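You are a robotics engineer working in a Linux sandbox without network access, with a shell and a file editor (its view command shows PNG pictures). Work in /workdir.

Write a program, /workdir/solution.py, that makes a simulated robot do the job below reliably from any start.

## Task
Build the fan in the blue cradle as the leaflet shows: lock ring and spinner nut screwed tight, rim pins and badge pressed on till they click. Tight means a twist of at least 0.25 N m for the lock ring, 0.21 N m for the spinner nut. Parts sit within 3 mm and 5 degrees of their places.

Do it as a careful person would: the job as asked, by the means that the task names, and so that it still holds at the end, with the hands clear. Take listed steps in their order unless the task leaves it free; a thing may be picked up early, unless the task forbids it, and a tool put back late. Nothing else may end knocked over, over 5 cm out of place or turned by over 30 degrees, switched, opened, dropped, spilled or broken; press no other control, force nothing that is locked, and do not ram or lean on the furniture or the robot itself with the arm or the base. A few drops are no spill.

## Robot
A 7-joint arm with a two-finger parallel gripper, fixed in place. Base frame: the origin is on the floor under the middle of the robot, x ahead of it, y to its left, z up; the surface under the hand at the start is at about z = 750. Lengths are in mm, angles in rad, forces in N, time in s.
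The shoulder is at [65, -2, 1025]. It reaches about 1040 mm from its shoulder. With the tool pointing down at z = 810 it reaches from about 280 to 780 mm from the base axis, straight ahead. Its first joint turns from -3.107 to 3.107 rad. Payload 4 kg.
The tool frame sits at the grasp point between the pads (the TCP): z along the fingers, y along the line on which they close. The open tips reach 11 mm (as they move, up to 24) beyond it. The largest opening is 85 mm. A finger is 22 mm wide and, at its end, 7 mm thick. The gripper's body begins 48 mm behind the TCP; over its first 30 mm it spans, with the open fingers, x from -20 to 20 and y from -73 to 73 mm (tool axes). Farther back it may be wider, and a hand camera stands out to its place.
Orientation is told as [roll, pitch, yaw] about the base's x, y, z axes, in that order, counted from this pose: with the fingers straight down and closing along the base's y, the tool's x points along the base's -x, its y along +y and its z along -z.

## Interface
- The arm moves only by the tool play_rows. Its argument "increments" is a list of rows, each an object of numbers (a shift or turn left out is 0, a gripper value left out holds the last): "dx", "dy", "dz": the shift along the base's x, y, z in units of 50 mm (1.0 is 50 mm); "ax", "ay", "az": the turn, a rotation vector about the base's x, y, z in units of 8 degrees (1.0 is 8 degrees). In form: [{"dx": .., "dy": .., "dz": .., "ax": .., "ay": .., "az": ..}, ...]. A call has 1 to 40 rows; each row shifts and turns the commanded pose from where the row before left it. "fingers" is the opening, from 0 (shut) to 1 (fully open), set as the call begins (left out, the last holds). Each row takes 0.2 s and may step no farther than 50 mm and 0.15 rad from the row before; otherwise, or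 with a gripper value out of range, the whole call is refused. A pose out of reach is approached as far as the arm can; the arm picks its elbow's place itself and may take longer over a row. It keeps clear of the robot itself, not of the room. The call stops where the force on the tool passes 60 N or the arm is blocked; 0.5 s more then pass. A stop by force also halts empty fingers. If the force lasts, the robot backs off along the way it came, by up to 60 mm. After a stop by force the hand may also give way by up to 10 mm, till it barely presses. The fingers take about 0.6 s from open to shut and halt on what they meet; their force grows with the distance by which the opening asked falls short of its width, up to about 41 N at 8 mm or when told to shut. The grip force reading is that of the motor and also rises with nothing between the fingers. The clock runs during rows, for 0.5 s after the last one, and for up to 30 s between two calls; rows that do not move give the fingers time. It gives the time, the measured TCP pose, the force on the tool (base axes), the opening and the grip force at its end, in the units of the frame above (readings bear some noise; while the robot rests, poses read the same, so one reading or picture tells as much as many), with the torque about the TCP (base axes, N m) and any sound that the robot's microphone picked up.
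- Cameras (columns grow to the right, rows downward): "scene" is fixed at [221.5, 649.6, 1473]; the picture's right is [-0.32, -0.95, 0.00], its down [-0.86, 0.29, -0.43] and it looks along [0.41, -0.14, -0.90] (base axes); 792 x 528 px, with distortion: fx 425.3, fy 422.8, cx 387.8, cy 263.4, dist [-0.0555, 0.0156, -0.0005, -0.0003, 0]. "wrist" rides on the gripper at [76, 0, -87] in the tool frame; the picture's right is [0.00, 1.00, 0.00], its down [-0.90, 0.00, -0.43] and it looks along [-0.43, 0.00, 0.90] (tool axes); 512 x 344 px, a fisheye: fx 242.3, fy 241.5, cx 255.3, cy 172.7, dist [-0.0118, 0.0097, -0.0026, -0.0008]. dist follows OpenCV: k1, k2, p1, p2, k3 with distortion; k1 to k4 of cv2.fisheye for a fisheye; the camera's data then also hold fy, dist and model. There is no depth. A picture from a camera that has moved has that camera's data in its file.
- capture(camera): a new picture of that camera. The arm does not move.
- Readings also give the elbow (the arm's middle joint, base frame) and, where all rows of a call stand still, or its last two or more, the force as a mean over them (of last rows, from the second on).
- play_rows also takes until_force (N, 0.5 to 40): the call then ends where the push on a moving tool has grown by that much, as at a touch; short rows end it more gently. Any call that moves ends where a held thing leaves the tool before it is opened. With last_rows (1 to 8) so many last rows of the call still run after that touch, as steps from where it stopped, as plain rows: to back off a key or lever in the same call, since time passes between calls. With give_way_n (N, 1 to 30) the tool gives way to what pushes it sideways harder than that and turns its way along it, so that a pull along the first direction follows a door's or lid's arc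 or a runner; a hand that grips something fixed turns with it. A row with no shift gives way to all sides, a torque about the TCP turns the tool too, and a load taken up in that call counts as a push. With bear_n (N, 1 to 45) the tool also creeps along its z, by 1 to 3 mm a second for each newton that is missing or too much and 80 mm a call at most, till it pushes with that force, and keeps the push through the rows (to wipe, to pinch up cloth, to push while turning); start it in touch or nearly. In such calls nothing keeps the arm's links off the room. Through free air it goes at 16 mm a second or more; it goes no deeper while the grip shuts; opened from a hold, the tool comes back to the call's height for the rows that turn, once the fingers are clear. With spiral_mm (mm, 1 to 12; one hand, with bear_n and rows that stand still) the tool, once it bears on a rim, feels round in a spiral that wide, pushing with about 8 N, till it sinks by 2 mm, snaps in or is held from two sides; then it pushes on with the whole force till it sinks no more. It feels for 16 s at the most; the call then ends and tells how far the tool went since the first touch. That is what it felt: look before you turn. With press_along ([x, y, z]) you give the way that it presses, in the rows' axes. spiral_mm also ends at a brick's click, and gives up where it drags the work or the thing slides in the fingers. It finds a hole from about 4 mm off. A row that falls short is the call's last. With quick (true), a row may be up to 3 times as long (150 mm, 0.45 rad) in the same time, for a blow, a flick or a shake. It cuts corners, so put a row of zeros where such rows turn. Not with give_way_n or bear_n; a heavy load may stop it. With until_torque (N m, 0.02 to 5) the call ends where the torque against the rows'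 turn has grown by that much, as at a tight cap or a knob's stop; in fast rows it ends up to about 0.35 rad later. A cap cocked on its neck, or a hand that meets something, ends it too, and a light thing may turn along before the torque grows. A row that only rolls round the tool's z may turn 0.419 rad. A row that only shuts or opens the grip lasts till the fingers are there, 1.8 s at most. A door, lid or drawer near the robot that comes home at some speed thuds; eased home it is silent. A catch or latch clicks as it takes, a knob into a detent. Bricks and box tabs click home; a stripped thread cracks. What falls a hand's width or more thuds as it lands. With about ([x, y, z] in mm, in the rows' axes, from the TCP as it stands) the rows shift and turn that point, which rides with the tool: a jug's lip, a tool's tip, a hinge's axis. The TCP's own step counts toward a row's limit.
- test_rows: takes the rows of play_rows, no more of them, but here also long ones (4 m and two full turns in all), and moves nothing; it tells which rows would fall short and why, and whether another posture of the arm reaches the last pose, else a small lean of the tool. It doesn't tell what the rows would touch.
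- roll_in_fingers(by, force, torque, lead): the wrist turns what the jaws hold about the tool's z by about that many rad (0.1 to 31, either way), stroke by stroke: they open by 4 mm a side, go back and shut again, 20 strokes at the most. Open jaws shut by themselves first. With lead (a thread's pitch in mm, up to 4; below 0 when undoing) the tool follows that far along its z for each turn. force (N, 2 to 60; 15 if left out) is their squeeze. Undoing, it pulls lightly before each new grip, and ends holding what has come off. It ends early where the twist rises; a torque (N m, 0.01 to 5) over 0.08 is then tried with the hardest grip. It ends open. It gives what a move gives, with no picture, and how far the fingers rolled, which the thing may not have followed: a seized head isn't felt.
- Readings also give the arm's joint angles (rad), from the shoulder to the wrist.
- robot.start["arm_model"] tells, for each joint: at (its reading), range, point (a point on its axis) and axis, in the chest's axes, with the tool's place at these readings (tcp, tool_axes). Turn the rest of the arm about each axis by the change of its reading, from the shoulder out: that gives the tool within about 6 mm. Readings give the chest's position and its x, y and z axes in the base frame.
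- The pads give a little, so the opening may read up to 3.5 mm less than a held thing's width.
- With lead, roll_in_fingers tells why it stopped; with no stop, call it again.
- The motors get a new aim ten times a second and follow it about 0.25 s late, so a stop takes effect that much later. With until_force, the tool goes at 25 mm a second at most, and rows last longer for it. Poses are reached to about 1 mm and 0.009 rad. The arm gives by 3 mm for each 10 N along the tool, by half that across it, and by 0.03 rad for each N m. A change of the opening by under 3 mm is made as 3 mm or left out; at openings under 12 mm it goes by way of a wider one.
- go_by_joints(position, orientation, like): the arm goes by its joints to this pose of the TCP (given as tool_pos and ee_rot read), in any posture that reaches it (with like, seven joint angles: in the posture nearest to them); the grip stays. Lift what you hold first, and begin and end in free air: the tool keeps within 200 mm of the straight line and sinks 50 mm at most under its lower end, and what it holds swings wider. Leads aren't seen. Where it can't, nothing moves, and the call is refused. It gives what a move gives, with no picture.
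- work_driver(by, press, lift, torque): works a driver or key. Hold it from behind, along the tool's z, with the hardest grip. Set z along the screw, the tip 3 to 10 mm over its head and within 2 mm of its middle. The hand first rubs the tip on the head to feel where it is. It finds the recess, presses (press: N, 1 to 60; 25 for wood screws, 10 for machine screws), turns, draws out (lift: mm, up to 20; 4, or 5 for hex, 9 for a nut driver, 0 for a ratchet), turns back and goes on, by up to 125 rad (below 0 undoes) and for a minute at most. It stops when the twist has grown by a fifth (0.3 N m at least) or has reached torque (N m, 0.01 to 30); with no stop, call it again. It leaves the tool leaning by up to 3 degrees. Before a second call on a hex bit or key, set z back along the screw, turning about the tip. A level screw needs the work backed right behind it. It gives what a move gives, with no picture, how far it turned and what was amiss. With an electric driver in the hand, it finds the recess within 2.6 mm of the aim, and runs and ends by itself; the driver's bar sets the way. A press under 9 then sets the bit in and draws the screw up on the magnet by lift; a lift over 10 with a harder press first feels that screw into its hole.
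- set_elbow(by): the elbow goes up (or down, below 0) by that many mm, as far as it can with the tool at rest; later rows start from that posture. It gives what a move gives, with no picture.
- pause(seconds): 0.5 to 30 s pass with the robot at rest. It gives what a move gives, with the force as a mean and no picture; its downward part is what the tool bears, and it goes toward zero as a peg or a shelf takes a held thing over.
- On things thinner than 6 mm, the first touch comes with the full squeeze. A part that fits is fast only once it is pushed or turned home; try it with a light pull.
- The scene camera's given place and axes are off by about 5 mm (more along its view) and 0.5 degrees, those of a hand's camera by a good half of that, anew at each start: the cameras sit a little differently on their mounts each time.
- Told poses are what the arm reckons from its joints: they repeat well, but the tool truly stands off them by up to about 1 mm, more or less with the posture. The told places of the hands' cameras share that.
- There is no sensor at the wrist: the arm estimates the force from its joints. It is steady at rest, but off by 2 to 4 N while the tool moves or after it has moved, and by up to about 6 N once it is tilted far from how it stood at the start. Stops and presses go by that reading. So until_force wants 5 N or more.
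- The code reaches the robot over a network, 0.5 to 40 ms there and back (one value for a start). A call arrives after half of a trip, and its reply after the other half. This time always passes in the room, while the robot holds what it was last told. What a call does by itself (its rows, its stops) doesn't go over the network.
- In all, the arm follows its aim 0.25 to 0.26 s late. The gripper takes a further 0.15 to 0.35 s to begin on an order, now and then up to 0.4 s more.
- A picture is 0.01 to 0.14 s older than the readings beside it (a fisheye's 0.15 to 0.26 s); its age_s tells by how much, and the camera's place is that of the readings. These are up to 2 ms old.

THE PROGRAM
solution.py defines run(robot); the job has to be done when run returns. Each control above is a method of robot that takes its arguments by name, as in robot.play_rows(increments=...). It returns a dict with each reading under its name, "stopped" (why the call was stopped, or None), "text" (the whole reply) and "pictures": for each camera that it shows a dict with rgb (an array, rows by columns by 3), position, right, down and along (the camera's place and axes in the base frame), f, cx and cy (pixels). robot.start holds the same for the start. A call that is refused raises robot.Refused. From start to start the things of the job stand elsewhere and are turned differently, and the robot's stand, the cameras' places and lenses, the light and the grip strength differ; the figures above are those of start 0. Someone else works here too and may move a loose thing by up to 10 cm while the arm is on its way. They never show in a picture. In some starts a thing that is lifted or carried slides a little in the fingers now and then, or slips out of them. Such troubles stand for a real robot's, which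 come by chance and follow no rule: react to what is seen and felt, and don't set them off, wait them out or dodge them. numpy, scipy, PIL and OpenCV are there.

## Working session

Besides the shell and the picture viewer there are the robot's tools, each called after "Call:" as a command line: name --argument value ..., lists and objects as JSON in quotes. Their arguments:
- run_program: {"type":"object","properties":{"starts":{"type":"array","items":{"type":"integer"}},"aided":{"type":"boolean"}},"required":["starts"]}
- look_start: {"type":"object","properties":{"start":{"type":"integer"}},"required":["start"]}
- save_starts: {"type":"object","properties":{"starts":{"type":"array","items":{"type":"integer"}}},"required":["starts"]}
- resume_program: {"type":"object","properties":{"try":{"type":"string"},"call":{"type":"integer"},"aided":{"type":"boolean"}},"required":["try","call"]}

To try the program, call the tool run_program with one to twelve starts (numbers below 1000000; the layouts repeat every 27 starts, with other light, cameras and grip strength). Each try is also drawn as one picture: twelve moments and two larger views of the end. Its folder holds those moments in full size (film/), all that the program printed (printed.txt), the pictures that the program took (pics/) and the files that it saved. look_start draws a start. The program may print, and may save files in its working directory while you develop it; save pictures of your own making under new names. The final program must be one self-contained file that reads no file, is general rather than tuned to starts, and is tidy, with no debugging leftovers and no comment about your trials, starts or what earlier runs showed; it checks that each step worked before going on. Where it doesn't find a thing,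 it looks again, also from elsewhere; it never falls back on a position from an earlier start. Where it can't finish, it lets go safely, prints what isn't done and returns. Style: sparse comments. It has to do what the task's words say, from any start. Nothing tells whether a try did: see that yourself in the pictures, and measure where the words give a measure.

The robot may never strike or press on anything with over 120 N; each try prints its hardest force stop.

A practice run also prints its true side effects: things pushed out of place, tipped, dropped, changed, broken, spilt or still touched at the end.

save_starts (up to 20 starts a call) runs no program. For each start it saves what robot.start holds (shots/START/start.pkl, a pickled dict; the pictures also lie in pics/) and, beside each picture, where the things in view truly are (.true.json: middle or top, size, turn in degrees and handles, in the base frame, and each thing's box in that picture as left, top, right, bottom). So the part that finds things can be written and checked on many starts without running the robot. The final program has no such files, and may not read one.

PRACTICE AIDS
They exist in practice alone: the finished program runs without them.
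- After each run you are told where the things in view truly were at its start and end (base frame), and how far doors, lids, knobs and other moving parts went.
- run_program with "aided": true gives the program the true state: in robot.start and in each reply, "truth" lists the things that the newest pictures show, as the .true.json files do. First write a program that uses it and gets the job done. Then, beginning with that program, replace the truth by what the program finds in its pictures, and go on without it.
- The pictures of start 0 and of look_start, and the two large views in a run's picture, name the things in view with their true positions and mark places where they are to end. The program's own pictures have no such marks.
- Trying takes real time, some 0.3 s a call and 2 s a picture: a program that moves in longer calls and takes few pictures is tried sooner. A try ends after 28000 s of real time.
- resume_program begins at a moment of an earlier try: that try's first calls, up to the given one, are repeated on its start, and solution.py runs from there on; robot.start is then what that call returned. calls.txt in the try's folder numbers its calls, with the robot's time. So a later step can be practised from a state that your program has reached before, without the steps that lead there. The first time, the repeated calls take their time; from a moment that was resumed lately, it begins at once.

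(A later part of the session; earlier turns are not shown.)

```bash
cd /workdir && cat src/e_cell.py
```

```text
# ---------------------------------------------------------------- getting about and finding things

HOVER = 40.0


def tool_for(hold, p, R):
    """The tool's pose that brings a thing held like `hold` to p, R."""
    tool = R @ hold[1].T
    return p - tool @ hold[0], tool


class Cell:
    """The arm among the things on the bench."""

    def __init__(self, robot):
        self.robot, self.arm = robot, Arm(robot)
        self.mount = np.zeros(6)
        self.things, self.spots = [], []
        self.cradle = self.rack = self.held = self.grasp = self.hold = None

    def all(self, kind):
        return [thing for thing in self.things if thing.kind is kind]

    def fixed(self):
        return [thing for thing in self.things if not thing.loose]

    def held_pose(self):
        return self.arm.p + self.arm.R @ self.hold[0], self.arm.R @ self.hold[1]

    def room(self, points, ignore=(), enough=30.0, extra=()):
        """The gap between the points and the things, if it is less than enough."""
        gap = enough
        for thing in (*self.things, *extra):
            if thing is not self.held and thing not in ignore:
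                near = norm(points - thing.p) < np.hypot(thing.kind.radius, thing.kind.height) + max(gap, 0)
                if near.any():
                    gap = min(gap, thing.distance(points[near]).min())
        return gap

    def clearance(self, p, R, enough=30.0):
        """The gap that the hand, with what it holds, leaves to the things and the bench."""
        skin = hand_skin(self.grasp.width if self.held else self.arm.opening)
        if self.held:
            skin = np.vstack([skin, self.held.kind.skin @ self.hold[1].T + self.hold[0]])
        points = skin @ R.T + p
        return min(self.room(points, enough=enough), points[:, 2].min() - BENCH)

    def route(self, p, R, margin=16.0):
        """The lowest clear way to a pose: up, round the base and down."""
        arm, room = self.arm, functools.partial(self.clearance, enough=margin + 3)
        a, b = arm.polar(arm.aim_p, arm.aim_R, arm.reply["joint angles"][6]), arm.polar(p, R)
        leaving, arriving = (min(margin, room(*pose) - 3) for pose in ((arm.aim_p, arm.aim_R), (p, R)))
        across = min(margin, max(leaving, arriving) + 6) if norm(p - arm.aim_p) < 60 else margin
        for cost in range(16):
            for pull in range(min(cost, 4) + 1):
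                over = [c.copy() for c in (a, b)]
                for c in over:
                    c[1], c[2] = min(c[1], max(c[1] - 25 * pull ** 1.7, 380)), max(a[2], b[2]) + 22 * (cost - pull)
                legs = [arm.arc(c, d) for c, d in zip([a, *over], [*over, b])]
                if all(arm.span(*pose) < arm.longest and room(*pose) >= need
                       for i, need in ((1, across), (0, leaving), (2, arriving)) for pose in legs[i]):
                    return sum(legs, []) or [(p, R)]
        raise Trouble("no clear way")

    def travel(self, p, R):
        arm = self.arm
        for _ in range(3):
            arm.play(self.route(p, R))
            if arm.reply["stopped"]:
                raise Trouble(f"stopped on the way ({arm.reply['stopped']})")
            arm.raise_elbow()
            if norm(arm.p - p) < 4 and norm(rotvec(arm.R @ R.T)) < 0.04:
                return
        raise Trouble("a pose was not reached")

    def look(self):
        arm = self.arm
        arm.rest()
        return View(self.robot.capture(camera="wrist")["pictures"]["wrist"], self.mount, arm.p, arm.R, arm.width)

    def look_down(self, target, height, side):
        """A picture from over a place, or from as near to that as the arm gets with ease."""
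        inward = unit(vec((self.arm.shoulder - target)[:2], 0))
        for back in range(0, 500, 25):
            for lean in (25 * DEG, 12 * DEG, 40 * DEG):
                R = attitude(side, lean)
                p = target + back * inward + height * UP - R @ LENS
                if self.arm.ease(p, R) > 0.3 and self.room(hand_skin(85) @ R.T + p) > 25:
                    self.travel(p, R)
                    return self.look()
        raise Trouble("no place to look from")

    def overviews(self, shift=0.0):
        cradle = self.cradle
        self.arm.grip(85)
        return [self.look_down(cradle.p + cradle.R @ vec(shift, v + shift, 0), 400, cradle.yaw) for v in (350, 0, -350)]

    def chart(self, views, pitch=2.5):
        return Chart(views, self.cradle.p + 60 * self.cradle.R[:, 0], self.cradle.yaw, (340, 620), pitch)

    def find_cradle(self):
        arm, views = self.arm, []
        start = bearing(arm.p - arm.shoulder)
        for step in (-15, -45, -75, 15, -105, 45, -135):
            self.travel(*arm.from_polar(vec(start + step * DEG, 330, 1080, 0, -0.44, 0)))
            views.append(self.look())
            found = Chart(views, arm.shoulder, 0, (750, 750), 5).peaks(CRADLE.marks, CRADLE.turns, 60, 1)
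            if found and found[0][0] > (0.45 if len(views) < 3 else 0.2):
                return Thing(CRADLE, found[0][1], spin(found[0][2]))
        raise Trouble("the cradle was not found")

    def find_leaflet(self, views):
        chart = self.chart(views, 5)
        found = chart.peaks(LEAFLET.marks, self.cradle.yaw + np.arange(-42, 43, 3) * DEG, 100, 1)
        if found and found[0][0] > 0.4:
            _, edge, yaw = found[0]
            R = spin(yaw) @ turn([0, 26 * DEG, 0])
            self.things = [thing for thing in self.things if thing.kind is not LEAFLET]
            self.things.append(Thing(LEAFLET, edge + 96 * R[:, 0], R))

    def calibrate(self, overview):
        """Measures the cradle and the camera's mounting from pictures all round."""
        seed, views = self.cradle, [overview]
        middle = seed.p + seed.R @ vec(-72, 0, 165)
        outward = bearing(middle - self.arm.shoulder)
        stands = [(middle, outward + a * DEG, 0) for a in (-140, -47, 47, 140)]
        stands += [(middle + s * 90 * seed.R[:, 1], seed.yaw + s * 70 * DEG, 20 * DEG) for s in (1, -1)]
        for p, side, lean in stands:
            if self.arm.ease(p, attitude(side, lean)) > 0:
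                self.travel(p, attitude(side, lean))
                views.append(self.look())

        def scene(x):
            p, R = seed.p + x[6:9], spin(seed.yaw + x[9])
            for view in views:
                view.remount(x[:6])
            return [(view, kind.pieces, q, R) for view in views for kind, q in ((CRADLE, p), (RACK, p + R @ RACK_AT))]

        x, quality = solve(scene, [4, 4, 5, 0.01, 0.01, 0.01, 10, 10, 0, 0.1], (12, 10, 8, 6, 4, 3, 2, 2))
        if quality < 0.65:
            raise Trouble("the cradle could not be measured")
        self.mount = x[:6]
        self.cradle, self.rack = (Thing(kind, *item[2:]) for kind, item in zip((CRADLE, RACK), scene(x)))
        self.things = self.all(LEAFLET) + [self.cradle, self.rack]
        return views[1:]

    def search(self, chart, kind, count, but=None):
        """The likeliest things of a kind on a chart, leaving out what is known already, except `but`."""
        found = []
        for score, spot, yaw in chart.peaks(kind.marks, kind.turns, max(11, kind.radius), 2 * count + 10):
            middle = (spot + UP * max(kind.middle, 6))[None]
            others = [thing for thing in self.things if thing is not but and thing.kind not in (CRADLE, RACK)]
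            views = sorted((view for view in chart.views if view.sees(middle)), key=lambda view: norm(view.eye - spot))
            if score > 0.3 and views and all(thing.distance(middle)[0] > 0 for thing in others):
                quality, thing = recognise(views[:4], kind, spot, yaw, self.room(middle, [but]) < 17)
                found.append((score * quality, thing))
        kept = []
        for worth, thing in sorted(found, key=lambda item: -item[0]):
            if worth > 0.33 and all(norm(thing.middle - other.middle) > 9 for other in kept):
                kept.append(thing)
        return kept[:count]

    def missing(self):
        return {kind: count - len(self.all(kind)) for kind, count in PARTS.items() if len(self.all(kind)) < count}

    def add_found(self, chart):
        for kind, count in self.missing().items():
            self.things += self.search(chart, kind, count)

    def find_missing(self):
        for shift in (-70, 70, 0):
            if self.missing():
                self.add_found(self.chart(self.overviews(shift)))

    def survey(self):
        """Finds the cradle, the leaflet, all parts and the places where parts may be put down."""
        self.things = []
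        self.cradle = self.find_cradle()
        views = self.overviews()
        self.find_leaflet(views)
        for _, spot, yaw in self.chart(views).peaks(CRADLE.marks, self.cradle.yaw + np.arange(-6, 7) * DEG, 60, 1):
            self.cradle = Thing(CRADLE, spot, spin(yaw))
        views += self.calibrate(views[1])
        for view in views:
            view.remount(self.mount)
        self.find_leaflet(views[:3])
        chart = self.chart(views)
        self.add_found(chart)
        self.find_missing()
        bare = chart.match([("bench", disc(0, 30, 0), True)], 0)[::10, ::10].ravel() > 0.75
        spots = chart.grid[::10, ::10].reshape(-1, 3)
        for thing in self.things:
            bare |= thing.loose & (norm(spots - thing.p) < thing.kind.radius + 15)
        local = (spots - self.cradle.p) @ self.cradle.R
        self.spots = spots[bare & (local[:, 0] > RACK_AT[0] - 15) & (np.abs(local[:, 1]) < 470)]

    def locate(self, thing):
        """Measures a thing from where the hand stands; tells whether it was still there."""
        if not thing.loose:
            pieces = PIN.pieces[:1] if thing.kind is PIN else thing.kind.pieces
            p, _, quality = fit([self.look()], pieces, thing.p, thing.R, (0.7, 0.7, 0.3, 0, 0, 0), (3, 2, 2))
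            thing.loose = quality < 0.3
            thing.p = thing.p if thing.loose else p
            return not thing.loose
        propped = self.room(thing.middle[None], [thing]) < 17
        quality, seen = recognise([self.look()], thing.kind, thing.middle, thing.yaw, propped)
        others = [other for other in self.all(thing.kind) if other is not thing]
        if quality < 0.5 or any(norm(other.middle - seen.middle) < 9 for other in others):
            return False
        thing.p, thing.R = seen.p, seen.R
        return True

    def seek(self, thing):
        """Finds a thing again: near its last place first, then on the whole bench."""
        self.arm.grip(85)
        place = vec(thing.p[:2], BENCH)
        outward = bearing(place - self.arm.shoulder)
        for shift in (None, 0, -70, 70):
            if shift is None:
                views = [self.look_down(place, 320, outward + a) for a in (-0.6, 0.6)]
                chart = Chart(views, place, 0, (150 + thing.kind.radius,) * 2)
            else:
                chart = self.chart(self.overviews(shift))
            for seen in self.search(chart, thing.kind, 1, thing):
                thing.p, thing.R, thing.loose = seen.p, seen.R, True
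                return
        self.things.remove(thing)
        raise Trouble(f"the {thing.kind.name} is not to be found")
```

```bash
cd /workdir && cat src/f_hands.py
```

```text
# ---------------------------------------------------------------- taking and putting down

SIDES = np.arange(0, 360, 15) * DEG
STANDING_LEAN = 60 * DEG


class Grip:
    """A way to take a thing; `hold` is the thing's pose in the tool's axes once the fingers have shut."""

    def __init__(self, thing, spot, side, lean=0.0, cost=0.0, extra_width=0.0):
        self.width, self.opening = thing.kind.width + extra_width, thing.kind.opening + extra_width
        self.p, self.R = pinch(spot, side, lean, self.width)
        self.hold = (thing.p - self.p) @ self.R, self.R.T @ thing.R
        self.cost = cost


def grips(thing, leans=(0,)):
    """Grips on an upright thing, the hand leaning by so many degrees."""
    kind, spot = thing.kind, thing.p + UP * thing.kind.level
    if kind is REAR_GUARD:
        return [Grip(thing, spot + 102.7 * heading(a), a + s * np.pi / 2)
                for a in thing.yaw + (np.arange(6) + 0.5) * SIXTH for s in (1, -1)]
    if kind is IMPELLER:
        between = [(min(136 + 0.3 * lean, 146), max(0, 7 - lean / 3.4), lean) for lean in leans]
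        between += [(326, 0, lean) if lean else (316, -7, 0) for lean in leans if not 0 < lean < 30]
        return [Grip(thing, spot + off * heading(side), side, lean * DEG, lean / 20) for a, off, lean in between
                for side in thing.yaw + (a + np.array([0, 120, 240])) * DEG]
    return [Grip(thing, spot, side, lean * DEG, lean / 20) for side in SIDES for lean in leans]


def racked_grips(pin):
    """Grips on a pin in the rack, off centre so that the fingers will clear the guard."""
    return [Grip(pin, pin.p + UP * PIN.level + off * heading(side), side, lean * DEG, abs(lean) / 20)
            for side in pin.yaw + SIDES for lean in (0, 12, -12) for off in (5, -5) if not pin.loose]


def standing_grip(pin):
    """The grip from behind with which a lying pin can be stood on its stem."""
    if abs(pin.tilt - np.pi / 2) > 8 * DEG:
        return []
    return [Grip(pin, vec((pin.p + 8.2 * pin.R[:, 2])[:2], BENCH + 1.5), pin.yaw, STANDING_LEAN)]


def rough_grips(thing):
    """Grips that are good enough to take a thing elsewhere."""
    if thing.kind is not PIN:
        return grips(thing, (0, 12, 24, 36, 48))
    found, on_head = [], thing.tilt > 150 * DEG
    for side in thing.yaw + SIDES:
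        skew = wrap(side - thing.yaw, np.pi)
        lengthwise = abs(skew) > 70 * DEG and not on_head
        skew = wrap(skew, np.pi / 2) if lengthwise else skew
        squared = Thing(PIN, *resting(PIN, thing.middle, side + np.pi if on_head else thing.yaw + skew, thing.tilt))
        middle = thing.p if lengthwise else thing.middle
        for off, lean in ((0, 0), (4, 0), (-4, 0), (8, 0), (-8, 0), (0, 15), (0, 30), (0, 45), (0, -15)):
            if not lean if on_head else abs(skew) < 46 * DEG:
                spot = vec((middle + off * heading(side))[:2], BENCH + (3.5 if on_head else 1.5))
                cost = abs(off) / 30 + abs(lean) / 40 + abs(skew) * (not on_head) + lengthwise
                found.append(Grip(squared, spot, side, lean * DEG, cost, 9 * lengthwise))
    return found


class Handler(Cell):
    """Picks things up and puts them down."""

    def comfort(self, p, R, opening, ignore, extra=(), lifts=(0, HOVER / 2, HOVER)):
        """From 0 (impossible) to 2: how easily the hand gets down to a pose and away again."""
        ease = min(self.arm.ease(p + h * UP, R) for h in (lifts[0], lifts[-1]))
        if ease <= 0:
            return 0.0
        points = hand_skin(opening) @ R.T + p
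        gap = 12.0 if points[:, 2].min() > BENCH - 3 else 0.0
        for h in lifts:
            gap = self.room(points + h * UP, ignore, gap, extra)
            if gap < 0.8:
                return 0.0
        return min(1.0, 2 * ease) * (1 + np.sqrt(gap / 12) - 0.03 * abs(self.arm.polar(p, R)[5]))

    def ranked(self, thing, options, extra=()):
        """The possible grips with their worth, best first."""
        ignore = [thing] if thing.loose or thing.kind is PIN else self.fixed()
        rated = [(self.comfort(grip.p, grip.R, grip.opening, ignore, extra), grip) for grip in options]
        rated = [(worth - grip.cost - 0.05 * norm(rotvec(grip.R @ self.arm.R.T)), grip) for worth, grip in rated if worth]
        return sorted(rated, key=lambda item: -item[0])

    def plan(self, thing, options, goals, ignore=(), lifts=(0, HOVER)):
        """The best grip and goal that go together, or None."""
        best, chosen = -np.inf, None
        for worth, grip in self.ranked(thing, options):
            if worth + 1.65 < best:
                break
            for goal in goals:
                there = self.comfort(*tool_for(grip.hold, *goal), grip.opening, [thing, *ignore], lifts=lifts)
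                if there and worth + there > best:
                    best, chosen = worth + there, (grip, goal)
        return chosen

    def free_spots(self, thing, extra=()):
        """Places on the bench with room for a thing, near and roomy ones first."""
        reach = norm((self.spots - self.arm.shoulder)[:, :2])
        spots = self.spots[(reach > 300) & (reach < 660)]
        others = [other for other in (*self.things, *extra) if other is not thing]
        gaps = np.min([other.distance(spots + h * UP) for other in others for h in (5, 35)], 0) - thing.kind.radius
        costs = norm(spots - thing.p) / 300 - np.minimum(gaps, 45) / 25
        return [spots[i] for i in np.argsort(costs) if gaps[i] > 18][:70]

    def plan_move(self, thing, good_grips, extra=()):
        """A grip and a free place where the thing can then be taken with one of good_grips, or None."""
        kind, options = thing.kind, self.ranked(thing, rough_grips(thing))[:8]
        tilt = min(thing.tilt, np.pi - STANDING_LEAN + 5 * DEG)
        for enough in (1.75, 1.3, 0.5) if options else ():
            for spot in self.free_spots(thing, extra):
                for yaw in thing.yaw + np.array(sorted(wrap(SIDES[::2]), key=abs)):
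                    there = Thing(kind, *resting(kind, spot, yaw, np.pi / 2 * (kind is PIN)))
                    if not any(self.comfort(g.p, g.R, g.opening, [thing], extra) > enough for g in good_grips(there)):
                        if len(kind.turns) == 1 and kind is not PIN:
                            break
                        continue
                    goal = resting(kind, spot, yaw, tilt)
                    for _, grip in options:
                        if self.comfort(*tool_for(grip.hold, *goal), grip.opening, [thing]) > enough - 0.2:
                            return grip, goal
        return None

    def holding(self):
        return self.held is not None and abs(self.arm.width - self.grasp.width + 0.5) < 3.5

    def take(self, thing, planner):
        """Looks at a thing and lifts it with the grip that the planner gives; gives the planner's goal."""
        arm, measured = self.arm, False
        for _ in range(6):
            plan = planner()
            if plan is None:
                return None
            grip, goal = plan
            arm.grip(grip.opening)
            if measured and norm(grip.p + HOVER * UP - arm.p) < 12 and norm(rotvec(grip.R @ arm.R.T)) < 0.3:
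                break
            self.travel(grip.p + HOVER * UP, grip.R)
            measured = self.locate(thing)
            if not measured:
                self.seek(thing)
        else:
            raise Trouble(f"the {thing.kind.name} could not be measured")
        arm.move(grip.p + 22 * UP, grip.R)
        if arm.feel(grip.p - arm.aim_p, 7, 3):
            if arm.p[2] > grip.p[2] + 2:
                raise Trouble(f"something is in the way at the {thing.kind.name}")
            arm.move(grip.p, grip.R)
        arm.grip(0)
        self.held, self.grasp = thing, grip
        self.hold = grip.hold[0] + (grip.p - arm.p) @ grip.R * [1, 0, 1], grip.hold[1]
        if self.holding():
            arm.shift(HOVER * UP, step=14)
        if not self.holding():
            raise Trouble(f"the {thing.kind.name} was not gripped")
        return goal

    def release(self, up=HOVER):
        arm, thing = self.arm, self.held
        thing.p, thing.R = self.held_pose()
        # Easing the squeeze first keeps light parts from springing away.
        arm.grip(max(arm.width, self.grasp.width) + 1)
        arm.grip(self.grasp.opening)
        self.held = None
        arm.shift(up * UP, step=14)

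    def put_down(self, p, R):
        thing = self.held
        self.travel(*tool_for(self.hold, p + 20 * UP, R))
        self.arm.feel(-26 * UP, 5, 1.5)
        self.release()
        thing.p, thing.R = resting(thing.kind, thing.middle, thing.yaw, np.pi / 2 * (thing.kind is PIN))
        thing.loose = True

    def lay_down(self):
        """Puts what the hand holds back where it lay, or on a free place."""
        thing = self.held
        goals = [resting(thing.kind, spot, yaw) for spot in self.free_spots(thing) for yaw in SIDES[::3]]
        for goal in [(thing.p, thing.R)] * thing.loose + goals:
            if self.comfort(*tool_for(self.hold, *goal), self.grasp.opening, [thing]):
                return self.put_down(*goal)
        raise Trouble(f"there is no place for the {thing.kind.name}")

    def move(self, thing, good_grips, extra=()):
        goal = self.take(thing, lambda: self.plan_move(thing, good_grips, extra))
        if goal:
            self.put_down(*goal)
        return goal is not None

    def fetch(self, thing, good_grips, goals, **options):
        """Takes a thing so that it can go to one of the goals, moving it first if need be."""
        for _ in range(4):
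            goal = self.take(thing, lambda: self.plan(thing, good_grips(thing), goals, **options))
            if goal:
                return goal
            if not thing.loose or good_grips is racked_grips or not self.move(thing, good_grips):
                break
        raise Trouble(f"the {thing.kind.name} cannot be reached")

    def check_hold(self, slack, least=0.0):
        """Measures how the held thing sits in the fingers, heeding shifts over `least`; tells whether it was seen."""
        arm, kind, (p, R) = self.arm, self.held.kind, self.held_pose()
        view, pivot = self.look(), arm.p + (tip_reach(kind.width) - 5) * arm.R[:, 2]
        droops = [turn(a * DEG * unit(np.cross(UP, p - pivot))) for a in ((0, 2, 4, 6) if kind is REAR_GUARD else (0,))]
        q, Q, quality = max((fit([view], kind.pieces, pivot + droop @ (p - pivot), droop @ R, slack, (8, 6, 4, 3, 2, 2),
                                 arm.R, pivot) for droop in droops), key=lambda found: found[2])
        if quality > 0.45 and norm(q - p) > least:
            self.hold = (q - arm.p) @ arm.R, arm.R.T @ Q
        return quality > 0.45
```

```bash
cd /workdir && cat src/g_job.py
```

```text
# ---------------------------------------------------------------- the job

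SHAFT_TOP = 126.0
LEVELS = {REAR_GUARD: 60.0, RING: 64.0, COLLAR: 80.0, IMPELLER: 90.0, NUT: 112.0, FRONT_GUARD: 100.0, BADGE: 158.2}
ENTRIES = {REAR_GUARD: 79.0, RING: 79.0, FRONT_GUARD: 104.0, BADGE: 164.0}
THREAD_LENGTH, THREAD_PITCH = 7.0, 1.25
RIM_SWAY, GRIPPED_PUSH = 5.8, 28.0
SLIDE = (3, 0.3, 3, 0.005, 0.01, 0.005)
SAGS = {REAR_GUARD: (2, 1, 2, 0.05, 0.05, 0.03), FRONT_GUARD: (1, 1, 1, 0.03, 0.03, 0.05)}
TORQUES = {RING: 0.5, NUT: 0.42}
PROBES = [np.zeros(3), *(r * heading(a * DEG) for r, step in ((1.2, 90), (2.2, 45)) for a in range(0, 360, step))]


class Job(Handler):
    """The steps of the leaflet."""

    def __init__(self, robot):
        super().__init__(robot)
        self.foot, self.lugs = None, list(range(6))

    def one(self, kind):
        if not self.all(kind):
            self.find_missing()
        if not self.all(kind):
            raise Trouble(f"the {kind.name} was not found")
        return self.all(kind)[0]

    def lower(self, p, R, entry, slop=2.5, force=6.0):
        """Feels the held thing down to a pose, from where it begins to engage; tells whether it got there."""
        arm = self.arm
        for probe in PROBES:
            arm.move(*tool_for(self.hold, p + probe + (entry + 2.5) * UP, R))
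            arm.feel(-(entry + 2.5 + slop) * UP, force, 1.2)
            if not self.holding():
                raise Trouble(f"the {self.held.kind.name} left the fingers")
            high = self.held_pose()[0][2] - p[2]
            if high < slop:
                return True
            arm.shift(max(entry + 3 - high, 1) * UP, step=8, free=False)
        return False

    def outward(self, p):
        """From the fan's axis toward p, 1 long at the lugs."""
        return vec((p - self.foot)[:2], 0) / LUG_CIRCLE

    def press(self, tip, p, limit, idle, wobble=0.0):
        """Pushes the tool's point `tip` down to p till something clicks; tells whether it did.

        A push on the rim tips the fan in its cradle, so the hand swings along to keep the push straight.
        """
        arm, R, tipped = self.arm, self.arm.aim_R, 0.0
        aim = arm.aim_p + R @ tip
        for step in range(60):
            high, push = (arm.p + arm.R @ tip - p)[2], arm.force[2] - idle
            if arm.clicked() or push > limit or high < -14 or push > 16 and high > 3 or push > 9.5 and high > 6.3:
                break
            tipped = max(tipped, ramp(high, 6.5, 0.5) * (push > 2), ramp(push, 9, 13))
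            aim, sway = aim - UP * (1.0 if push > 19 else 1.6), self.outward(p) * RIM_SWAY * tipped
            tilt = turn(np.cross(UP, sway) / 95)
            circle = heading((np.arange(4) + 4 * step) * SIXTH) * wobble if push > 8 and wobble else [np.zeros(3)]
            if not arm.play([(aim + sway + off - tilt @ R @ tip, tilt @ R) for off in circle], free=False):
                break
        return arm.clicked()

    def press_home(self, top, side):
        """Presses a part that stands in its place with the shut fingertips; `top` is where its top is to end."""
        arm, tip, top = self.arm, tip_reach(0) * UP, top + 4 * self.outward(top)
        R = max((attitude(side + a) for a in (0, np.pi)), key=lambda R: min(arm.ease(top - R @ tip, R), 0.2))
        arm.grip(0)
        self.travel(top + 20 * UP - R @ tip, R)
        arm.move(top + 8 * UP - R @ tip, step=6)
        clicked = self.press(tip, top, 50, arm.force[2], 2.5 * norm(self.outward(top)))
        arm.move(top + 3 * UP - R @ tip, R, step=5, free=False)
        arm.shift(25 * UP, step=14)
        return clicked

    def inspect(self, thing, pieces=None, slack=(2, 2, 3, 0.02, 0.02, 0.06)):
        """Measures a part of the fan from two sides; gives the quality of the fit."""
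        arm, kind, views = self.arm, thing.kind, []
        arm.grip(85)
        outward = bearing(self.foot - arm.shoulder)
        sides = sorted((outward - 0.8, outward + 0.8), key=lambda side: -heading(side) @ arm.R[:, 0])
        height, lean = (235, 18 * DEG) if kind.radius > 100 else (max(thing.p[2] - BENCH, 120) + 50, 0)
        for side in sides:
            self.travel(vec(self.foot[:2], BENCH + height) - 60 * np.sin(lean) * heading(side), attitude(side, lean))
            views.append(self.look())
        slack = vec(slack[:5], slack[5] * (len(kind.turns) > 1))
        thing.p, thing.R, quality = fit(views, pieces or kind.pieces, thing.p, thing.R, slack)
        return quality

    def sits(self, thing):
        """Whether a part is seen in its place on the fan."""
        thing.loose = False
        quality = self.inspect(thing)
        off = thing.p - self.foot - LEVELS.get(thing.kind, 0) * UP
        if quality < 0.2 or norm(off[:2]) > 4 or abs(off[2]) > 2.5 or thing.tilt > 4 * DEG:
            return False
        if thing.kind is not REAR_GUARD:
            self.foot = vec((self.foot + 0.6 * off)[:2], self.foot[2])
        return True

    def confirm(self, thing):
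        if not self.sits(thing) and not self.sits(thing):
            raise Trouble(f"the {thing.kind.name} does not sit in its place")

    def racked(self):
        return [pin for pin in self.all(PIN) if not pin.loose and pin.p[2] < BENCH + 30]

    def rack_pin(self, pin):
        """Stands a lying pin in the rack, where it can be taken from above."""
        rack, gap = self.rack, 3.5
        holes = [hole for hole in (rack.p + rack.R @ h for h in RACK_HOLES)
                 if all(norm(other.p - hole) > 5 for other in self.racked())]
        p, R = self.fetch(pin, standing_grip, [(hole + gap * UP, spin(a)) for hole in holes for a in SIDES], ignore=[rack])
        if not self.check_hold((0.4, 0.2, 0.4, 0.01, 0.02, 0.02)):
            raise Trouble("the pin sits badly in the fingers")
        self.travel(*tool_for(self.hold, p + 24 * UP, R))
        seen, _, quality = fit([self.look()], RACK.pieces, rack.p, rack.R, (1, 1, 1, 0, 0, 0), (3, 2, 2))
        if not self.lower(p + (seen - rack.p) * (quality > 0.5), R, 11 - gap, 2.5, 5):
            raise Trouble("the pin did not go into the rack")
        self.release()
        pin.p, pin.R, pin.loose = p - gap * UP, rack.R, False
        if not self.locate(pin):
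            self.seek(pin)
            raise Trouble("the pin did not stay in the rack")

    def rack_pins(self):
        """Racks all the pins that can be reached for now."""
        for _ in range(3):
            for pin in sorted((pin for pin in self.all(PIN) if pin.loose), key=lambda pin: norm(pin.p - self.arm.p)):
                self.attempt(self.rack_pin, pin)

    def clear_way(self):
        """Moves parts aside that could not be taken once the guard overhangs them."""
        fan = [Thing(FAN, self.cradle.p, self.cradle.R)]
        for thing in self.things:
            if thing.loose and thing.kind.radius < 100 and norm(thing.p - self.cradle.p) < 260:
                good_grips = standing_grip if thing.kind is PIN else grips
                if all(self.comfort(g.p, g.R, g.opening, [thing], fan) < 1.5 for g in good_grips(thing)):
                    self.move(thing, good_grips, fan)

    def fit_motor(self):
        motor, self.foot = self.one(MOTOR), self.cradle.p + 10 * UP
        p, R = self.fetch(motor, grips, [(self.foot, self.cradle.R @ spin(a * DEG)) for a in (90, -90)])
        self.travel(*tool_for(self.hold, p + 44 * UP, R))
        self.check_hold(SLIDE, 2.0)
        if not self.lower(p, R, 27, force=8):
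            raise Trouble("the motor did not go into the cradle")
        self.release(75)
        self.confirm(motor)

    def put_on(self, kind, turns, rest=0.0):
        """Lowers a part over the shaft, to `rest` above its final place."""
        thing, arm = self.one(kind), self.arm
        place = self.foot + (LEVELS[kind] + rest) * UP
        clear = max(SHAFT_TOP, ENTRIES.get(kind, 0), 135 * (kind is FRONT_GUARD)) + 16 - LEVELS[kind] - rest
        p, R = self.fetch(thing, grips, [(place, spin(a)) for a in turns], ignore=self.fixed(), lifts=(0, clear))
        self.travel(*tool_for(self.hold, p + clear * UP, R))
        if kind not in SAGS:
            self.check_hold(SLIDE, 2.0)
        elif not self.check_hold(SAGS[kind]):
            raise Trouble(f"the {kind.name} sits badly in the fingers")
        entry = ENTRIES.get(kind, SHAFT_TOP) - LEVELS[kind] - rest
        arm.move(*tool_for(self.hold, p + clear * UP, R), step=8)
        arm.move(*tool_for(self.hold, p + (entry + 4) * UP, R), step=8, until_force=8)
        if not self.lower(p, R, entry):
            raise Trouble(f"the {kind.name} did not go on")
        return thing

    def slide_on(self, kind, turns=SIDES[::2], rest=0.0):
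        thing = self.put_on(kind, turns, rest)
        self.release(40 if kind in (FRONT_GUARD, BADGE) else 70)
        self.confirm(thing)

    def roll(self, by, **options):
        reply = self.arm.note(self.robot.roll_in_fingers(by=by, force=20, lead=np.sign(by) * THREAD_PITCH, **options))
        self.arm.resync()
        return abs(reply["fingers rolled"]), reply["stopped"]

    def screw_on(self, kind):
        thing, arm = self.put_on(kind, SIDES[::2], THREAD_LENGTH), self.arm
        rolled, tight = 0.0, False
        for _ in range(10):
            more, stopped = self.roll(31.0, torque=TORQUES[kind])
            rolled += more
            tight = "torque asked for" in str(stopped) and rolled / (2 * np.pi) * THREAD_PITCH > 0.7 * THREAD_LENGTH
            if tight:
                break
            if stopped:
                # A stop before the seat means that it is cocked: back it off and start again.
                rolled = max(0.0, rolled - self.roll(-min(rolled + 1, 12.0))[0])
        arm.grip(self.grasp.opening)
        self.held, thing.loose = None, False
        arm.shift((70 if kind is RING else 40) * UP, step=14)
        thing.p, thing.R = self.foot + (LEVELS[kind] + THREAD_LENGTH * (not tight)) * UP, np.eye(3)
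        if not tight:
            raise Trouble(f"the {kind.name} did not get tight")
        self.confirm(thing)

    def fit_rear_guard(self):
        self.slide_on(REAR_GUARD, self.one(MOTOR).yaw + np.arange(6) * SIXTH)

    def fit_front_guard(self):
        rear = self.one(REAR_GUARD)
        if self.one(FRONT_GUARD).loose:
            self.inspect(rear, REAR_GUARD.pieces[2:], (1, 1, 1, 0.01, 0.01, 0.06))
        self.slide_on(FRONT_GUARD, rear.yaw + np.arange(6) * SIXTH)

    def next_pin(self):
        """The racked pin that is easiest to take."""
        if not self.racked():
            self.find_missing()
            self.rack_pins()
        if not self.racked():
            raise Trouble("no pin is at hand")
        return max(self.racked(), key=lambda pin: max((worth for worth, _ in self.ranked(pin, racked_grips(pin))), default=-9))

    def insert_pin(self, lug, hole):
        """Brings a pin into a lug and pushes as hard as the fingers can hold it."""
        arm, guard, pin = self.arm, self.one(FRONT_GUARD), self.next_pin()
        _, R = self.fetch(pin, racked_grips, [(hole, spin(guard.yaw + a)) for a in SIDES])
        self.travel(*tool_for(self.hold, hole + 28 * UP, R))
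        seen, _, quality = fit([self.look()], FRONT_GUARD.pieces[3 + lug::6], guard.p, guard.R, (2, 2, 0.4, 0, 0, 0), (6, 4, 3, 2, 2))
        for probe in PROBES[:5]:
            spot = hole + (seen - guard.p) * (quality > 0.4) + probe + self.bias(lug)
            arm.move(*tool_for(self.hold, spot + 13 * UP, R), step=8)
            idle = arm.force[2]
            # Circling lets the stem find the tab's hole and draw it over the lug's.
            circle = [spot + max(5.5, 11 - i) * UP + 0.9 * heading(i * SIXTH) * (3 < i < 16) for i in range(17)]
            arm.play([tool_for(self.hold, p, R) for p in circle], free=False)
            clicked = self.press(self.hold[0], spot, GRIPPED_PUSH, idle)
            high = self.held_pose()[0][2] - spot[2]
            arm.move(*tool_for(self.hold, spot + (-1.5 if clicked else 3 if high < 1 else 14) * UP, R), step=5, free=False)
            if high < 5:
                break
        if not clicked and high > 1:
            raise Trouble("a pin missed its hole")
        self.release()
        pin.p, pin.R = spot + 5 * UP * (not clicked), guard.R
        return pin

    def fit_pin(self):
        guard, self.arm.sounds = self.one(FRONT_GUARD), ""
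        lug = self.lugs.pop(0)
        self.lugs.append(lug)
        hole = guard.p + guard.R @ vec(LUG_CIRCLE * heading(lug * SIXTH)[:2], 4)
        pin = next((pin for pin in self.all(PIN) if norm(pin.p - hole) < 10), None) or self.insert_pin(lug, hole)
        if not self.arm.clicked() and not self.press_home(vec(pin.p[:2], hole[2] + 11), guard.yaw + lug * SIXTH):
            if not self.locate(pin):
                self.seek(pin)
            raise Trouble("a pin did not click")
        pin.p[2] = hole[2]
        self.lugs.remove(lug)

    def fit_badge(self):
        self.arm.sounds = ""
        if self.one(BADGE).loose or not self.sits(self.one(BADGE)):
            self.slide_on(BADGE, rest=1.0)
        if not self.arm.clicked() and not self.press_home(self.foot + (LEVELS[BADGE] + 11) * UP, bearing(self.arm.R[:, 0])):
            raise Trouble("the badge did not click")

    def recover(self):
        """Frees the hand, lays down what it holds and looks for what it has lost."""
        arm, thing = self.arm, self.held
        arm.rest()
        arm.resync()
        if thing and not self.holding():
            self.release(0)
        for _ in range(8):
            if self.clearance(arm.p, arm.R) < 10:
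                arm.feel(20 * UP, 12, 4)
        with contextlib.suppress(Trouble):
            if self.held:
                self.lay_down()
        if self.held:
            arm.feel((BENCH - arm.p[2]) * UP, 6, 5)
            self.release()
        with contextlib.suppress(Trouble):
            if thing:
                self.seek(thing)

    def attempt(self, step, *details):
        """Runs a step; if it fails, clears up and tells why."""
        try:
            step(*details)
        except (Trouble, self.robot.Refused) as trouble:
            self.recover()
            return str(trouble)
        return None

    def build(self):
        steps = [("finding the parts", self.survey), ("racking the pins", self.rack_pins), ("motor", self.fit_motor),
                 ("racking the last pins", self.rack_pins), ("clearing the cradle's surroundings", self.clear_way),
                 ("rear guard", self.fit_rear_guard), ("lock ring", self.screw_on, RING),
                 ("shaft collar", self.slide_on, COLLAR), ("impeller", self.slide_on, IMPELLER),
                 ("spinner nut", self.screw_on, NUT), ("front guard", self.fit_front_guard),
                 *((f"rim pin {n + 1}", self.fit_pin) for n in range(6)), ("badge", self.fit_badge)]
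        failures = 0
        while steps and failures < 5:
            trouble = self.attempt(*steps[0][1:])
            steps, failures = (steps, failures + 1) if trouble else (steps[1:], 0)
        self.arm.feel(HOVER * UP, 10, 10)
        print(f"Stopped: {trouble}. Not done: {', '.join(step[0] for step in steps)}." if steps else "The fan is built.")


def run(robot):
    Job(robot).build()
```

```bash
cd /workdir && cat dev/spy2.py dev/x11.py dev/x10.py dev/build.sh dev/sum.sh dev/show.sh; ls; ls runs 2>/dev/null | tail -20; nproc
```

```text
TRUE = {'fan motor': MOTOR, 'dished rear guard': REAR_GUARD, 'shaft collar': COLLAR, 'small impeller': IMPELLER, 'small front guard': FRONT_GUARD,
        'lock ring': RING, 'spinner nut': NUT, 'centre badge': BADGE, 'rim pin': PIN, 'leaflet': LEAFLET}
_J = [None]
def rel(p): c = _J[0].cradle; return ((p - c.p) @ c.R).round(1) if c else p
def _show(x):
    if isinstance(x, Thing): return f'{x.kind.name}@{rel(x.p)}y{x.yaw / DEG:.0f}t{x.tilt / DEG:.0f}'
    if isinstance(x, Kind): return x.name
    if isinstance(x, Grip): return f'grip(side {bearing(x.R[:, 0]) / DEG:.0f} lean {np.arccos(-x.R[2, 2].clip(-1, 1)) / DEG:.0f} cost {x.cost:.1f})'
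    if isinstance(x, (tuple, list)): return '(' + ' '.join(filter(None, map(_show, x[:8]))) + ')' if len(x) < 14 else ''
    if isinstance(x, np.ndarray): return str(rel(x) if x.shape == (3,) and x[2] > 700 else x) if x.ndim == 1 else ''
    if isinstance(x, (float, np.floating)): return f'{x:.2f}'
    return str(x) if isinstance(x, (str, int, bool, np.bool_)) or x is None else ''
def trace(cls, *names):
    for name in names:
        def wrap_(f, name=name):
            @functools.wraps(f)
            def g(self, *a, **k):
                _J[0] = self; t = _time.process_time(); args = _show(a)
                try: r = f(self, *a, **k)
                except Trouble as e:
                    log(f'{name}{args} TROUBLE {e}'); raise
                log(f'{name}{args} -> {_show(r)} [{_time.process_time() - t:.1f}s]'); return r
            return g
        if hasattr(cls, name): setattr(cls, name, wrap_(getattr(cls, name)))
trace(Job, 'find_cradle', 'search', 'seek', 'plan', 'plan_move', 'put_down', 'recover', 'lower', 'inspect', 'press')
_recognise, _fit = recognise, fit
def recognise(views, kind, spot, yaw, *a):
    q, t = _recognise(views, kind, spot, yaw, *a)
    if len(views) == 1 and norm(views[0].eye - spot) < 280:
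        log(f'  seen {_show(t)} q{q:.2f} moved {(t.middle - spot)[:2]}'); snap(views[0], [(kind.pieces, t.p, t.R)], kind.name)
    return q, t
def fit(views, pieces, p, R, slack, *a, **k):
    p2, R2, q = _fit(views, pieces, p, R, slack, *a, **k)
    name = [n for n, kd in _KINDS.items() if kd.pieces and any(x is y for x in pieces for y in kd.pieces)]
    ax = k.get('axes', a[1] if len(a) > 1 else _J[0].cradle.R)
    log(f'  fit {name[0] if name else ""} at {rel(p2)} d{(p2 - p) @ ax} r{rotvec(R2 @ R.T) @ ax / DEG} q{q:.2f} -> s{_shot[0] + 1}'); snap(views[0], [(pieces, p2, R2)], 'fit ' + (name[0] if name else ''))
    return p2, R2, q
def truth_near(job, p, r=30):
    for t in job.robot.truth or []:
        if norm(vec(t['centre']) - p) < r: log('   TRUTH', t['name'], rel(vec(t['centre'])), t['yaw'], t['tilt'], t['foot_top_z'])
def slip(self):
    p, R = self.held_pose(); k = self.held.kind
    c = p + R @ vec((-6.3, 4.6) if k is IMPELLER else (0, 0), 0 if k is PIN else k.height / 2)
    ts = [t for t in self.robot.truth or [] if TRUE.get(t['name']) is k]
    if ts:
        t = min(ts, key=lambda t: norm(vec(t['centre']) - c)); d = (vec(t['centre']) - c) @ self.arm.R * ([0, 0, 1] if k is IMPELLER else [1, 1, .3] if k is REAR_GUARD else 1)
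        log(f"   HOLD {k.name} truth-believed (tool) {d.round(1)} tilt {t['tilt']} vs {np.arccos(R[2, 2].clip(-1, 1)) / DEG:.0f}", 'SLID' if norm(d) > 2.5 else '')
_check = Job.check_hold
def check_hold(self, *a):
    p = self.held_pose()[0]; r = _check(self, *a)
    log(f'   check_hold {self.held.kind.name} -> {r} changed {norm(self.held_pose()[0] - p):.1f}', 'ADOPTED' if len(a) > 1 and norm(self.held_pose()[0] - p) > 1.9 else ''); slip(self); return r
Job.check_hold = check_hold
Job.bias = lambda self, lug: (slip(self), 0)[1]
_press = Job.press
def press(self, tip, p, limit, idle, *w):
    arm = self.arm; out = self.outward(p); out = unit(out) if norm(out) > .5 else vec(1, 0, 0); ax = np.array([out, np.cross(UP, out), UP]); rows = []; move = Arm.play
    def note(): rows.append('%.1f,%.1f,%.1f:%.0f,%.0f,%.0f' % (*ax @ (arm.p + arm.R @ tip - p), *ax @ arm.force))
    def spy(*a, **k): r = move(*a, **k); note(); return r
    note(); Arm.play = spy
    try: return _press(self, tip, p, limit, idle, *w)
    finally: Arm.play = move; log(f'   PRESS idle {idle:.0f}', ' '.join(rows))
Job.press = press
_attempt = Job.attempt
def attempt(self, step, *a):
    if step.__name__ == 'rack_pin': return _attempt(self, step, *a)
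    name = step.__name__ + ''.join(_show(x).replace(' ', '') for x in a) + (str(7 - len(self.lugs)) if step.__name__ == 'fit_pin' else '')
    log('>> STEP', name, 't', self.robot.last['time']); r = _attempt(self, step, *a)
    if not r: checkpoint(self, name)
    return r
Job.attempt = attempt
trace(Job, 'rack_pin', 'fit_motor', 'put_on', 'confirm', 'sits', 'screw_on', 'fit_pin', 'fit_badge', 'clear_way', 'survey', 'lay_down')
def finish(job):
    if job.robot.truth and job.foot is not None:
        job.look()
        for t in job.robot.truth:
            if t['name'] != 'leaflet': log('   END', t['name'], rel(vec(t['centre'])), t['yaw'], t['tilt'])
def run(robot):
    job = Job(Spy(robot))
    try:
        job.build()
    except Exception:
        log(_tb.format_exc()); print(_tb.format_exc())
    finish(job)
def run(robot):
    robot.start['arm_model'] = _pk.load(open('/workdir/shots/21/start.pkl', 'rb'))['arm_model']
    arm = Arm(robot); rng = np.random.default_rng(0)
    robot.pause(seconds=.5); robot.capture(camera='wrist'); arm.grip(22); arm.rest()
    C = vec(350.3, 216, 766)
    def state():
        r = robot.capture(camera='wrist')
        t = [t for t in r['truth'] if t['name'] == 'rim pin' and norm(vec(t['centre'][:2]) - C[:2]) < 15]
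        return (t[0]['centre'][2], t[0]['tilt']) if t else None
    arm.shift(30 * UP)
    job = Job(robot); job.arm = arm; job.mount = np.array([1.3, 1.21, -.5, .00273, .00006, .00949])
    hole = fit([job.look()], PIN.pieces[:1], C, np.eye(3), (2, 2, 0, 0, 0, 0))[0]; log(hole)
    for lean, h, side_load, cage, n in ((0, 6, .7, 14.5, 24), (-22, 6, .7, 14.5, 30)):
        R = attitude(15 * DEG, lean * DEG)
        p = hole + 4 * UP - R @ vec(0, 0, 24.1) if not lean else hole + 8.8 * UP - R @ vec(-11, 0, 24.1) - 5 * heading(15 * DEG)
        arm.move(p + 30 * UP, R); arm.move(p, R, step=8); out = []
        for k in range(n):
            arm.grip(0); w = arm.width; d = side_load * heading(rng.uniform(0, 7)); z0 = arm.p[2]
            arm.move(p + h * UP + d, R, step=3, free=False); z1 = arm.p[2]; f = arm.force.copy()
            if cage: arm.grip(cage); w1 = arm.width; arm.rest()
            arm.grip(22); s = state(); out.append('ok' if s == (766.0, 0) else (float(round(z1 - z0, 1)), s))
            if s is None: log(h, side_load, cage, out); return
            arm.move(p, R, step=3, free=False)
        log(lean, h, side_load, cage, w, w1, ' '.join(map(str, out))); arm.shift(30 * UP)
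#!/bin/bash
# usage: build.sh [experiment.py ...]
cd /workdir
cat src/*.py > dev/lib.py
if [ -n "$1" ]; then cat src/*.py dev/dbg.py "$@" > solution.py; else cp dev/lib.py solution.py; fi
python -m py_compile solution.py
#!/bin/bash
# one summary per run folder
for d in /workdir/runs/$1*; do echo "=== $(basename $d): $(tail -1 $d/printed.txt | cut -c1-200)"; grep -E "TROUBLE|SLID|ADOPTED|Error|REFUSED|heard: [^s]|^seek|^(sits|press|lower).*-> False|left the| slid " $d/log.txt | grep -v "^rack_pin.*cannot be reached" | sed -E 's/ +/ /g; s/\[ /[/g; s/\. / /g; s/ \]/]/g; s/ m\[[^]]*\]//; s/truth-believed \(tool\)//' | cut -c1-${2:-170} | uniq -c | sed -E 's/^ +1 //' | head -${3:-14}; done
#!/bin/bash
# compact log
grep -vE "^  #.* g[0-9.]+ $|set_ \{'by'|^search\(|^plan(_move)?\(.*grip\(side.*\]$|^put_down.*None" /workdir/runs/$1/log.txt | sed -E 's/stopped in row ([0-9]+): the force on the tool changed by as much as was asked.*/TOUCH@\1/; s/np\.float64//g; s/ \{\}$//; s/ m\[[^]]*\]//; s/ \[[0-9.]+s\]$//; s/ +/ /g; s/\[ /[/g; s/\. / /g; s/ \]/]/g' | cut -c1-${2:-200}
__pycache__
dev
pics
runs
shots
solution.py
src
src_w4
start0
view
029_start21
030_start21
031_start21
032_start21
033_start14
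033_start26
033_start4
033_start6
034_start14
035_start14
036_start14
037_start14
038_start27
038_start28
038_start29
038_start30
038_start32
038_start33
038_start34
038_start36
2
```

View /workdir/start0/pics/000_scene.png

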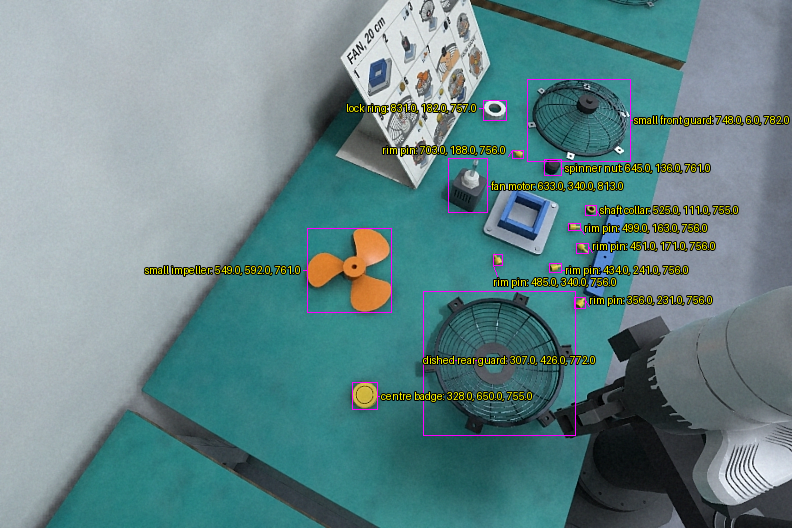

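```bash
cd /workdir && cat dev/dbg.py; ls view | head -50; ls pics | head; grep -n "" runs/038_start32/calls.txt | sed -n 110,150p | cut -c1-200
```

```text
# ==== dev helpers
import pickle as _pk, time as _time, json as _json, os as _os, traceback as _tb
np.set_printoptions(precision=2, suppress=True, linewidth=200)
_LOG = open('log.txt', 'w')
def log(*a):
    print(*a, file=_LOG, flush=True)
def dump(name, obj):
    _pk.dump(obj, open(name + '.pkl', 'wb'))
_KEYS = ('time', 'tool_pos', 'ee_rot', 'force', 'wrist_torque', 'width', 'grip_force', 'joint angles', 'elbow', 'chest position', 'chest axes', 'truth')
class Spy:
    def __init__(self, robot, n=0):
        self._r, self.n, self.start, self.Refused = robot, n, robot.start, robot.Refused
        self.truth = robot.start.get('truth'); self.last = robot.start
    def __getattr__(self, name):
        f = getattr(self._r, name)
        def call(**k):
            self.n += 1
            try: r = f(**k)
            except self.Refused as e:
                log(f'  #{self.n} {name} REFUSED {e}'); raise
            if r.get('truth'): self.truth = r['truth']
            if 'tool_pos' in r: self.last = r
            extra = [l for l in r['text'].split('\n') if l.split(':')[0] not in _KEYS and not l.startswith(('mean force', 'picture', 'wrist', 'scene', 'joints allow'))]
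            opts = {a: (round(b, 2) if isinstance(b, float) else b) for a, b in k.items() if a not in ('increments', 'like', 'position', 'orientation')}
            if name != 'capture' and (name != 'pause' or extra):
                log(f"  #{self.n} {name[:4]}{len(k.get('increments', ''))or''} {opts or ''} t{r.get('time')} p{r.get('tool_pos')} f{r.get('mean force', r.get('force'))} m{r.get('wrist_torque')} w{r.get('width')} g{r.get('grip_force')}", ' | '.join(extra)[:400])
            return r
        return call
_KINDS = {k.name: k for k in list(globals().values()) if isinstance(k, Kind)}
class _P(_pk.Pickler):
    def persistent_id(self, o):
        if isinstance(o, Kind): return o.name
        if isinstance(o, Spy): return '@robot'
class _U(_pk.Unpickler):
    def persistent_load(self, i): return self.robot if i == '@robot' else _KINDS[i]
    def find_class(self, m, n): return globals()[n] if n in globals() and isinstance(globals()[n], type) else super().find_class(m, n)
def _flat(o, seen):
    if isinstance(o, Kind): return ('@kind', o.name)
    if isinstance(o, Spy): return ('@robot',)
    if isinstance(o, View): return None
    if type(o).__name__ in globals() and hasattr(o, '__dict__') and not isinstance(o, np.ndarray):
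        if id(o) not in seen:
            seen[id(o)] = None; seen[id(o)] = (type(o).__name__, {k: _flat(v, seen) for k, v in o.__dict__.items()})
        return ('@obj', id(o))
    if isinstance(o, list): return [_flat(v, seen) for v in o]
    if isinstance(o, dict): return {k: _flat(v, seen) for k, v in o.items() if k not in ('pictures',) and not isinstance(k, Kind)}
    return o
def checkpoint(job, name):
    seen = {}; root = _flat(job, seen)
    dump('ck_' + name, (root, seen, job.robot.n, job.robot.last['time'])); log(f'== checkpoint {name} call {job.robot.n} t={job.robot.last["time"]}')
def restore(robot, folder, name):
    root, seen, n, t = _pk.load(open(f'/workdir/runs/{folder}/ck_{name}.pkl', 'rb'))
    spy = Spy(robot, n); objs = {i: object.__new__(globals()[c]) for i, (c, _) in seen.items()}
    def un(o):
        if isinstance(o, tuple) and o and isinstance(o[0], str):
            if o[0] == '@kind': return _KINDS[o[1]]
            if o[0] == '@robot': return spy
            if o[0] == '@obj': return objs[o[1]]
        if isinstance(o, list): return [un(v) for v in o]
        if isinstance(o, dict): return {k: un(v) for k, v in o.items()}
        return o
    for i, (c, d) in seen.items(): objs[i].__dict__.update(un(d))
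    log('restored', name, n, t, robot.start.get('time'))
    return un(root)
_shot = [0]
def snap(view, items, tag, scale=2):
    im = cv2.resize(np.clip(view.rgb[..., ::-1], 0, 255).astype(np.uint8), None, fx=scale, fy=scale, interpolation=cv2.INTER_CUBIC)
    for pieces, p, R in items:
        m = edge_matches(view, pieces, p, R, 2)
        for a, b in zip(view.project(m[:, :3] @ R.T + p), m):
            ok = b[7] > .5 and abs((a - b[3:5]) @ b[5:7]) < .9
            cv2.circle(im, tuple(np.round(((a + .5) * scale - .5) * 8).astype(int)), 6, (0, 0, 255) if ok else (255, 0, 255), -1, cv2.LINE_AA, 3)
    _shot[0] += 1
    cv2.imwrite(f's{_shot[0]:02d}_{tag.replace(" ", "_")}.jpg', im)
a.png
b.png
m1.png
m2.png
110:110 193.3 s play_rows
111:111 194.3 s set_elbow
112:112 198.5 s play_rows
113:113 199.7 s play_rows
114:114 200.9 s play_rows
115:115 202.0 s play_rows
116:116 209.2 s play_rows
117:117 211.2 s set_elbow
118:118 212.3 s pause
119:119 212.3 s capture
120:120 213.2 s play_rows
121:121 215.4 s play_rows
122:122 216.5 s play_rows
123:123 217.6 s play_rows
124:124 218.7 s pause
125:125 218.7 s capture
126:126 223.7 s play_rows
127:127 224.7 s pause
128:128 225.9 s play_rows
129:129 227.0 s play_rows
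130:130 227.7 s play_rows
131:131 229.3 s play_rows
132:132 230.8 s play_rows
133:133 235.1 s play_rows
134:134 236.1 s pause
135:135 236.1 s capture
136:136 239.5 s play_rows
137:137 241.1 s set_elbow
138:138 242.1 s pause
139:139 242.1 s capture
140:140 244.4 s play_rows
141:141 246.9 s play_rows
142:142 247.8 s set_elbow
143:143 248.5 s play_rows
144:144 249.3 s set_elbow
145:145 250.1 s play_rows
146:146 250.9 s set_elbow
147:147 251.9 s pause
148:148 253.0 s play_rows
149:149 253.9 s set_elbow
150:150 254.7 s play_rows
```

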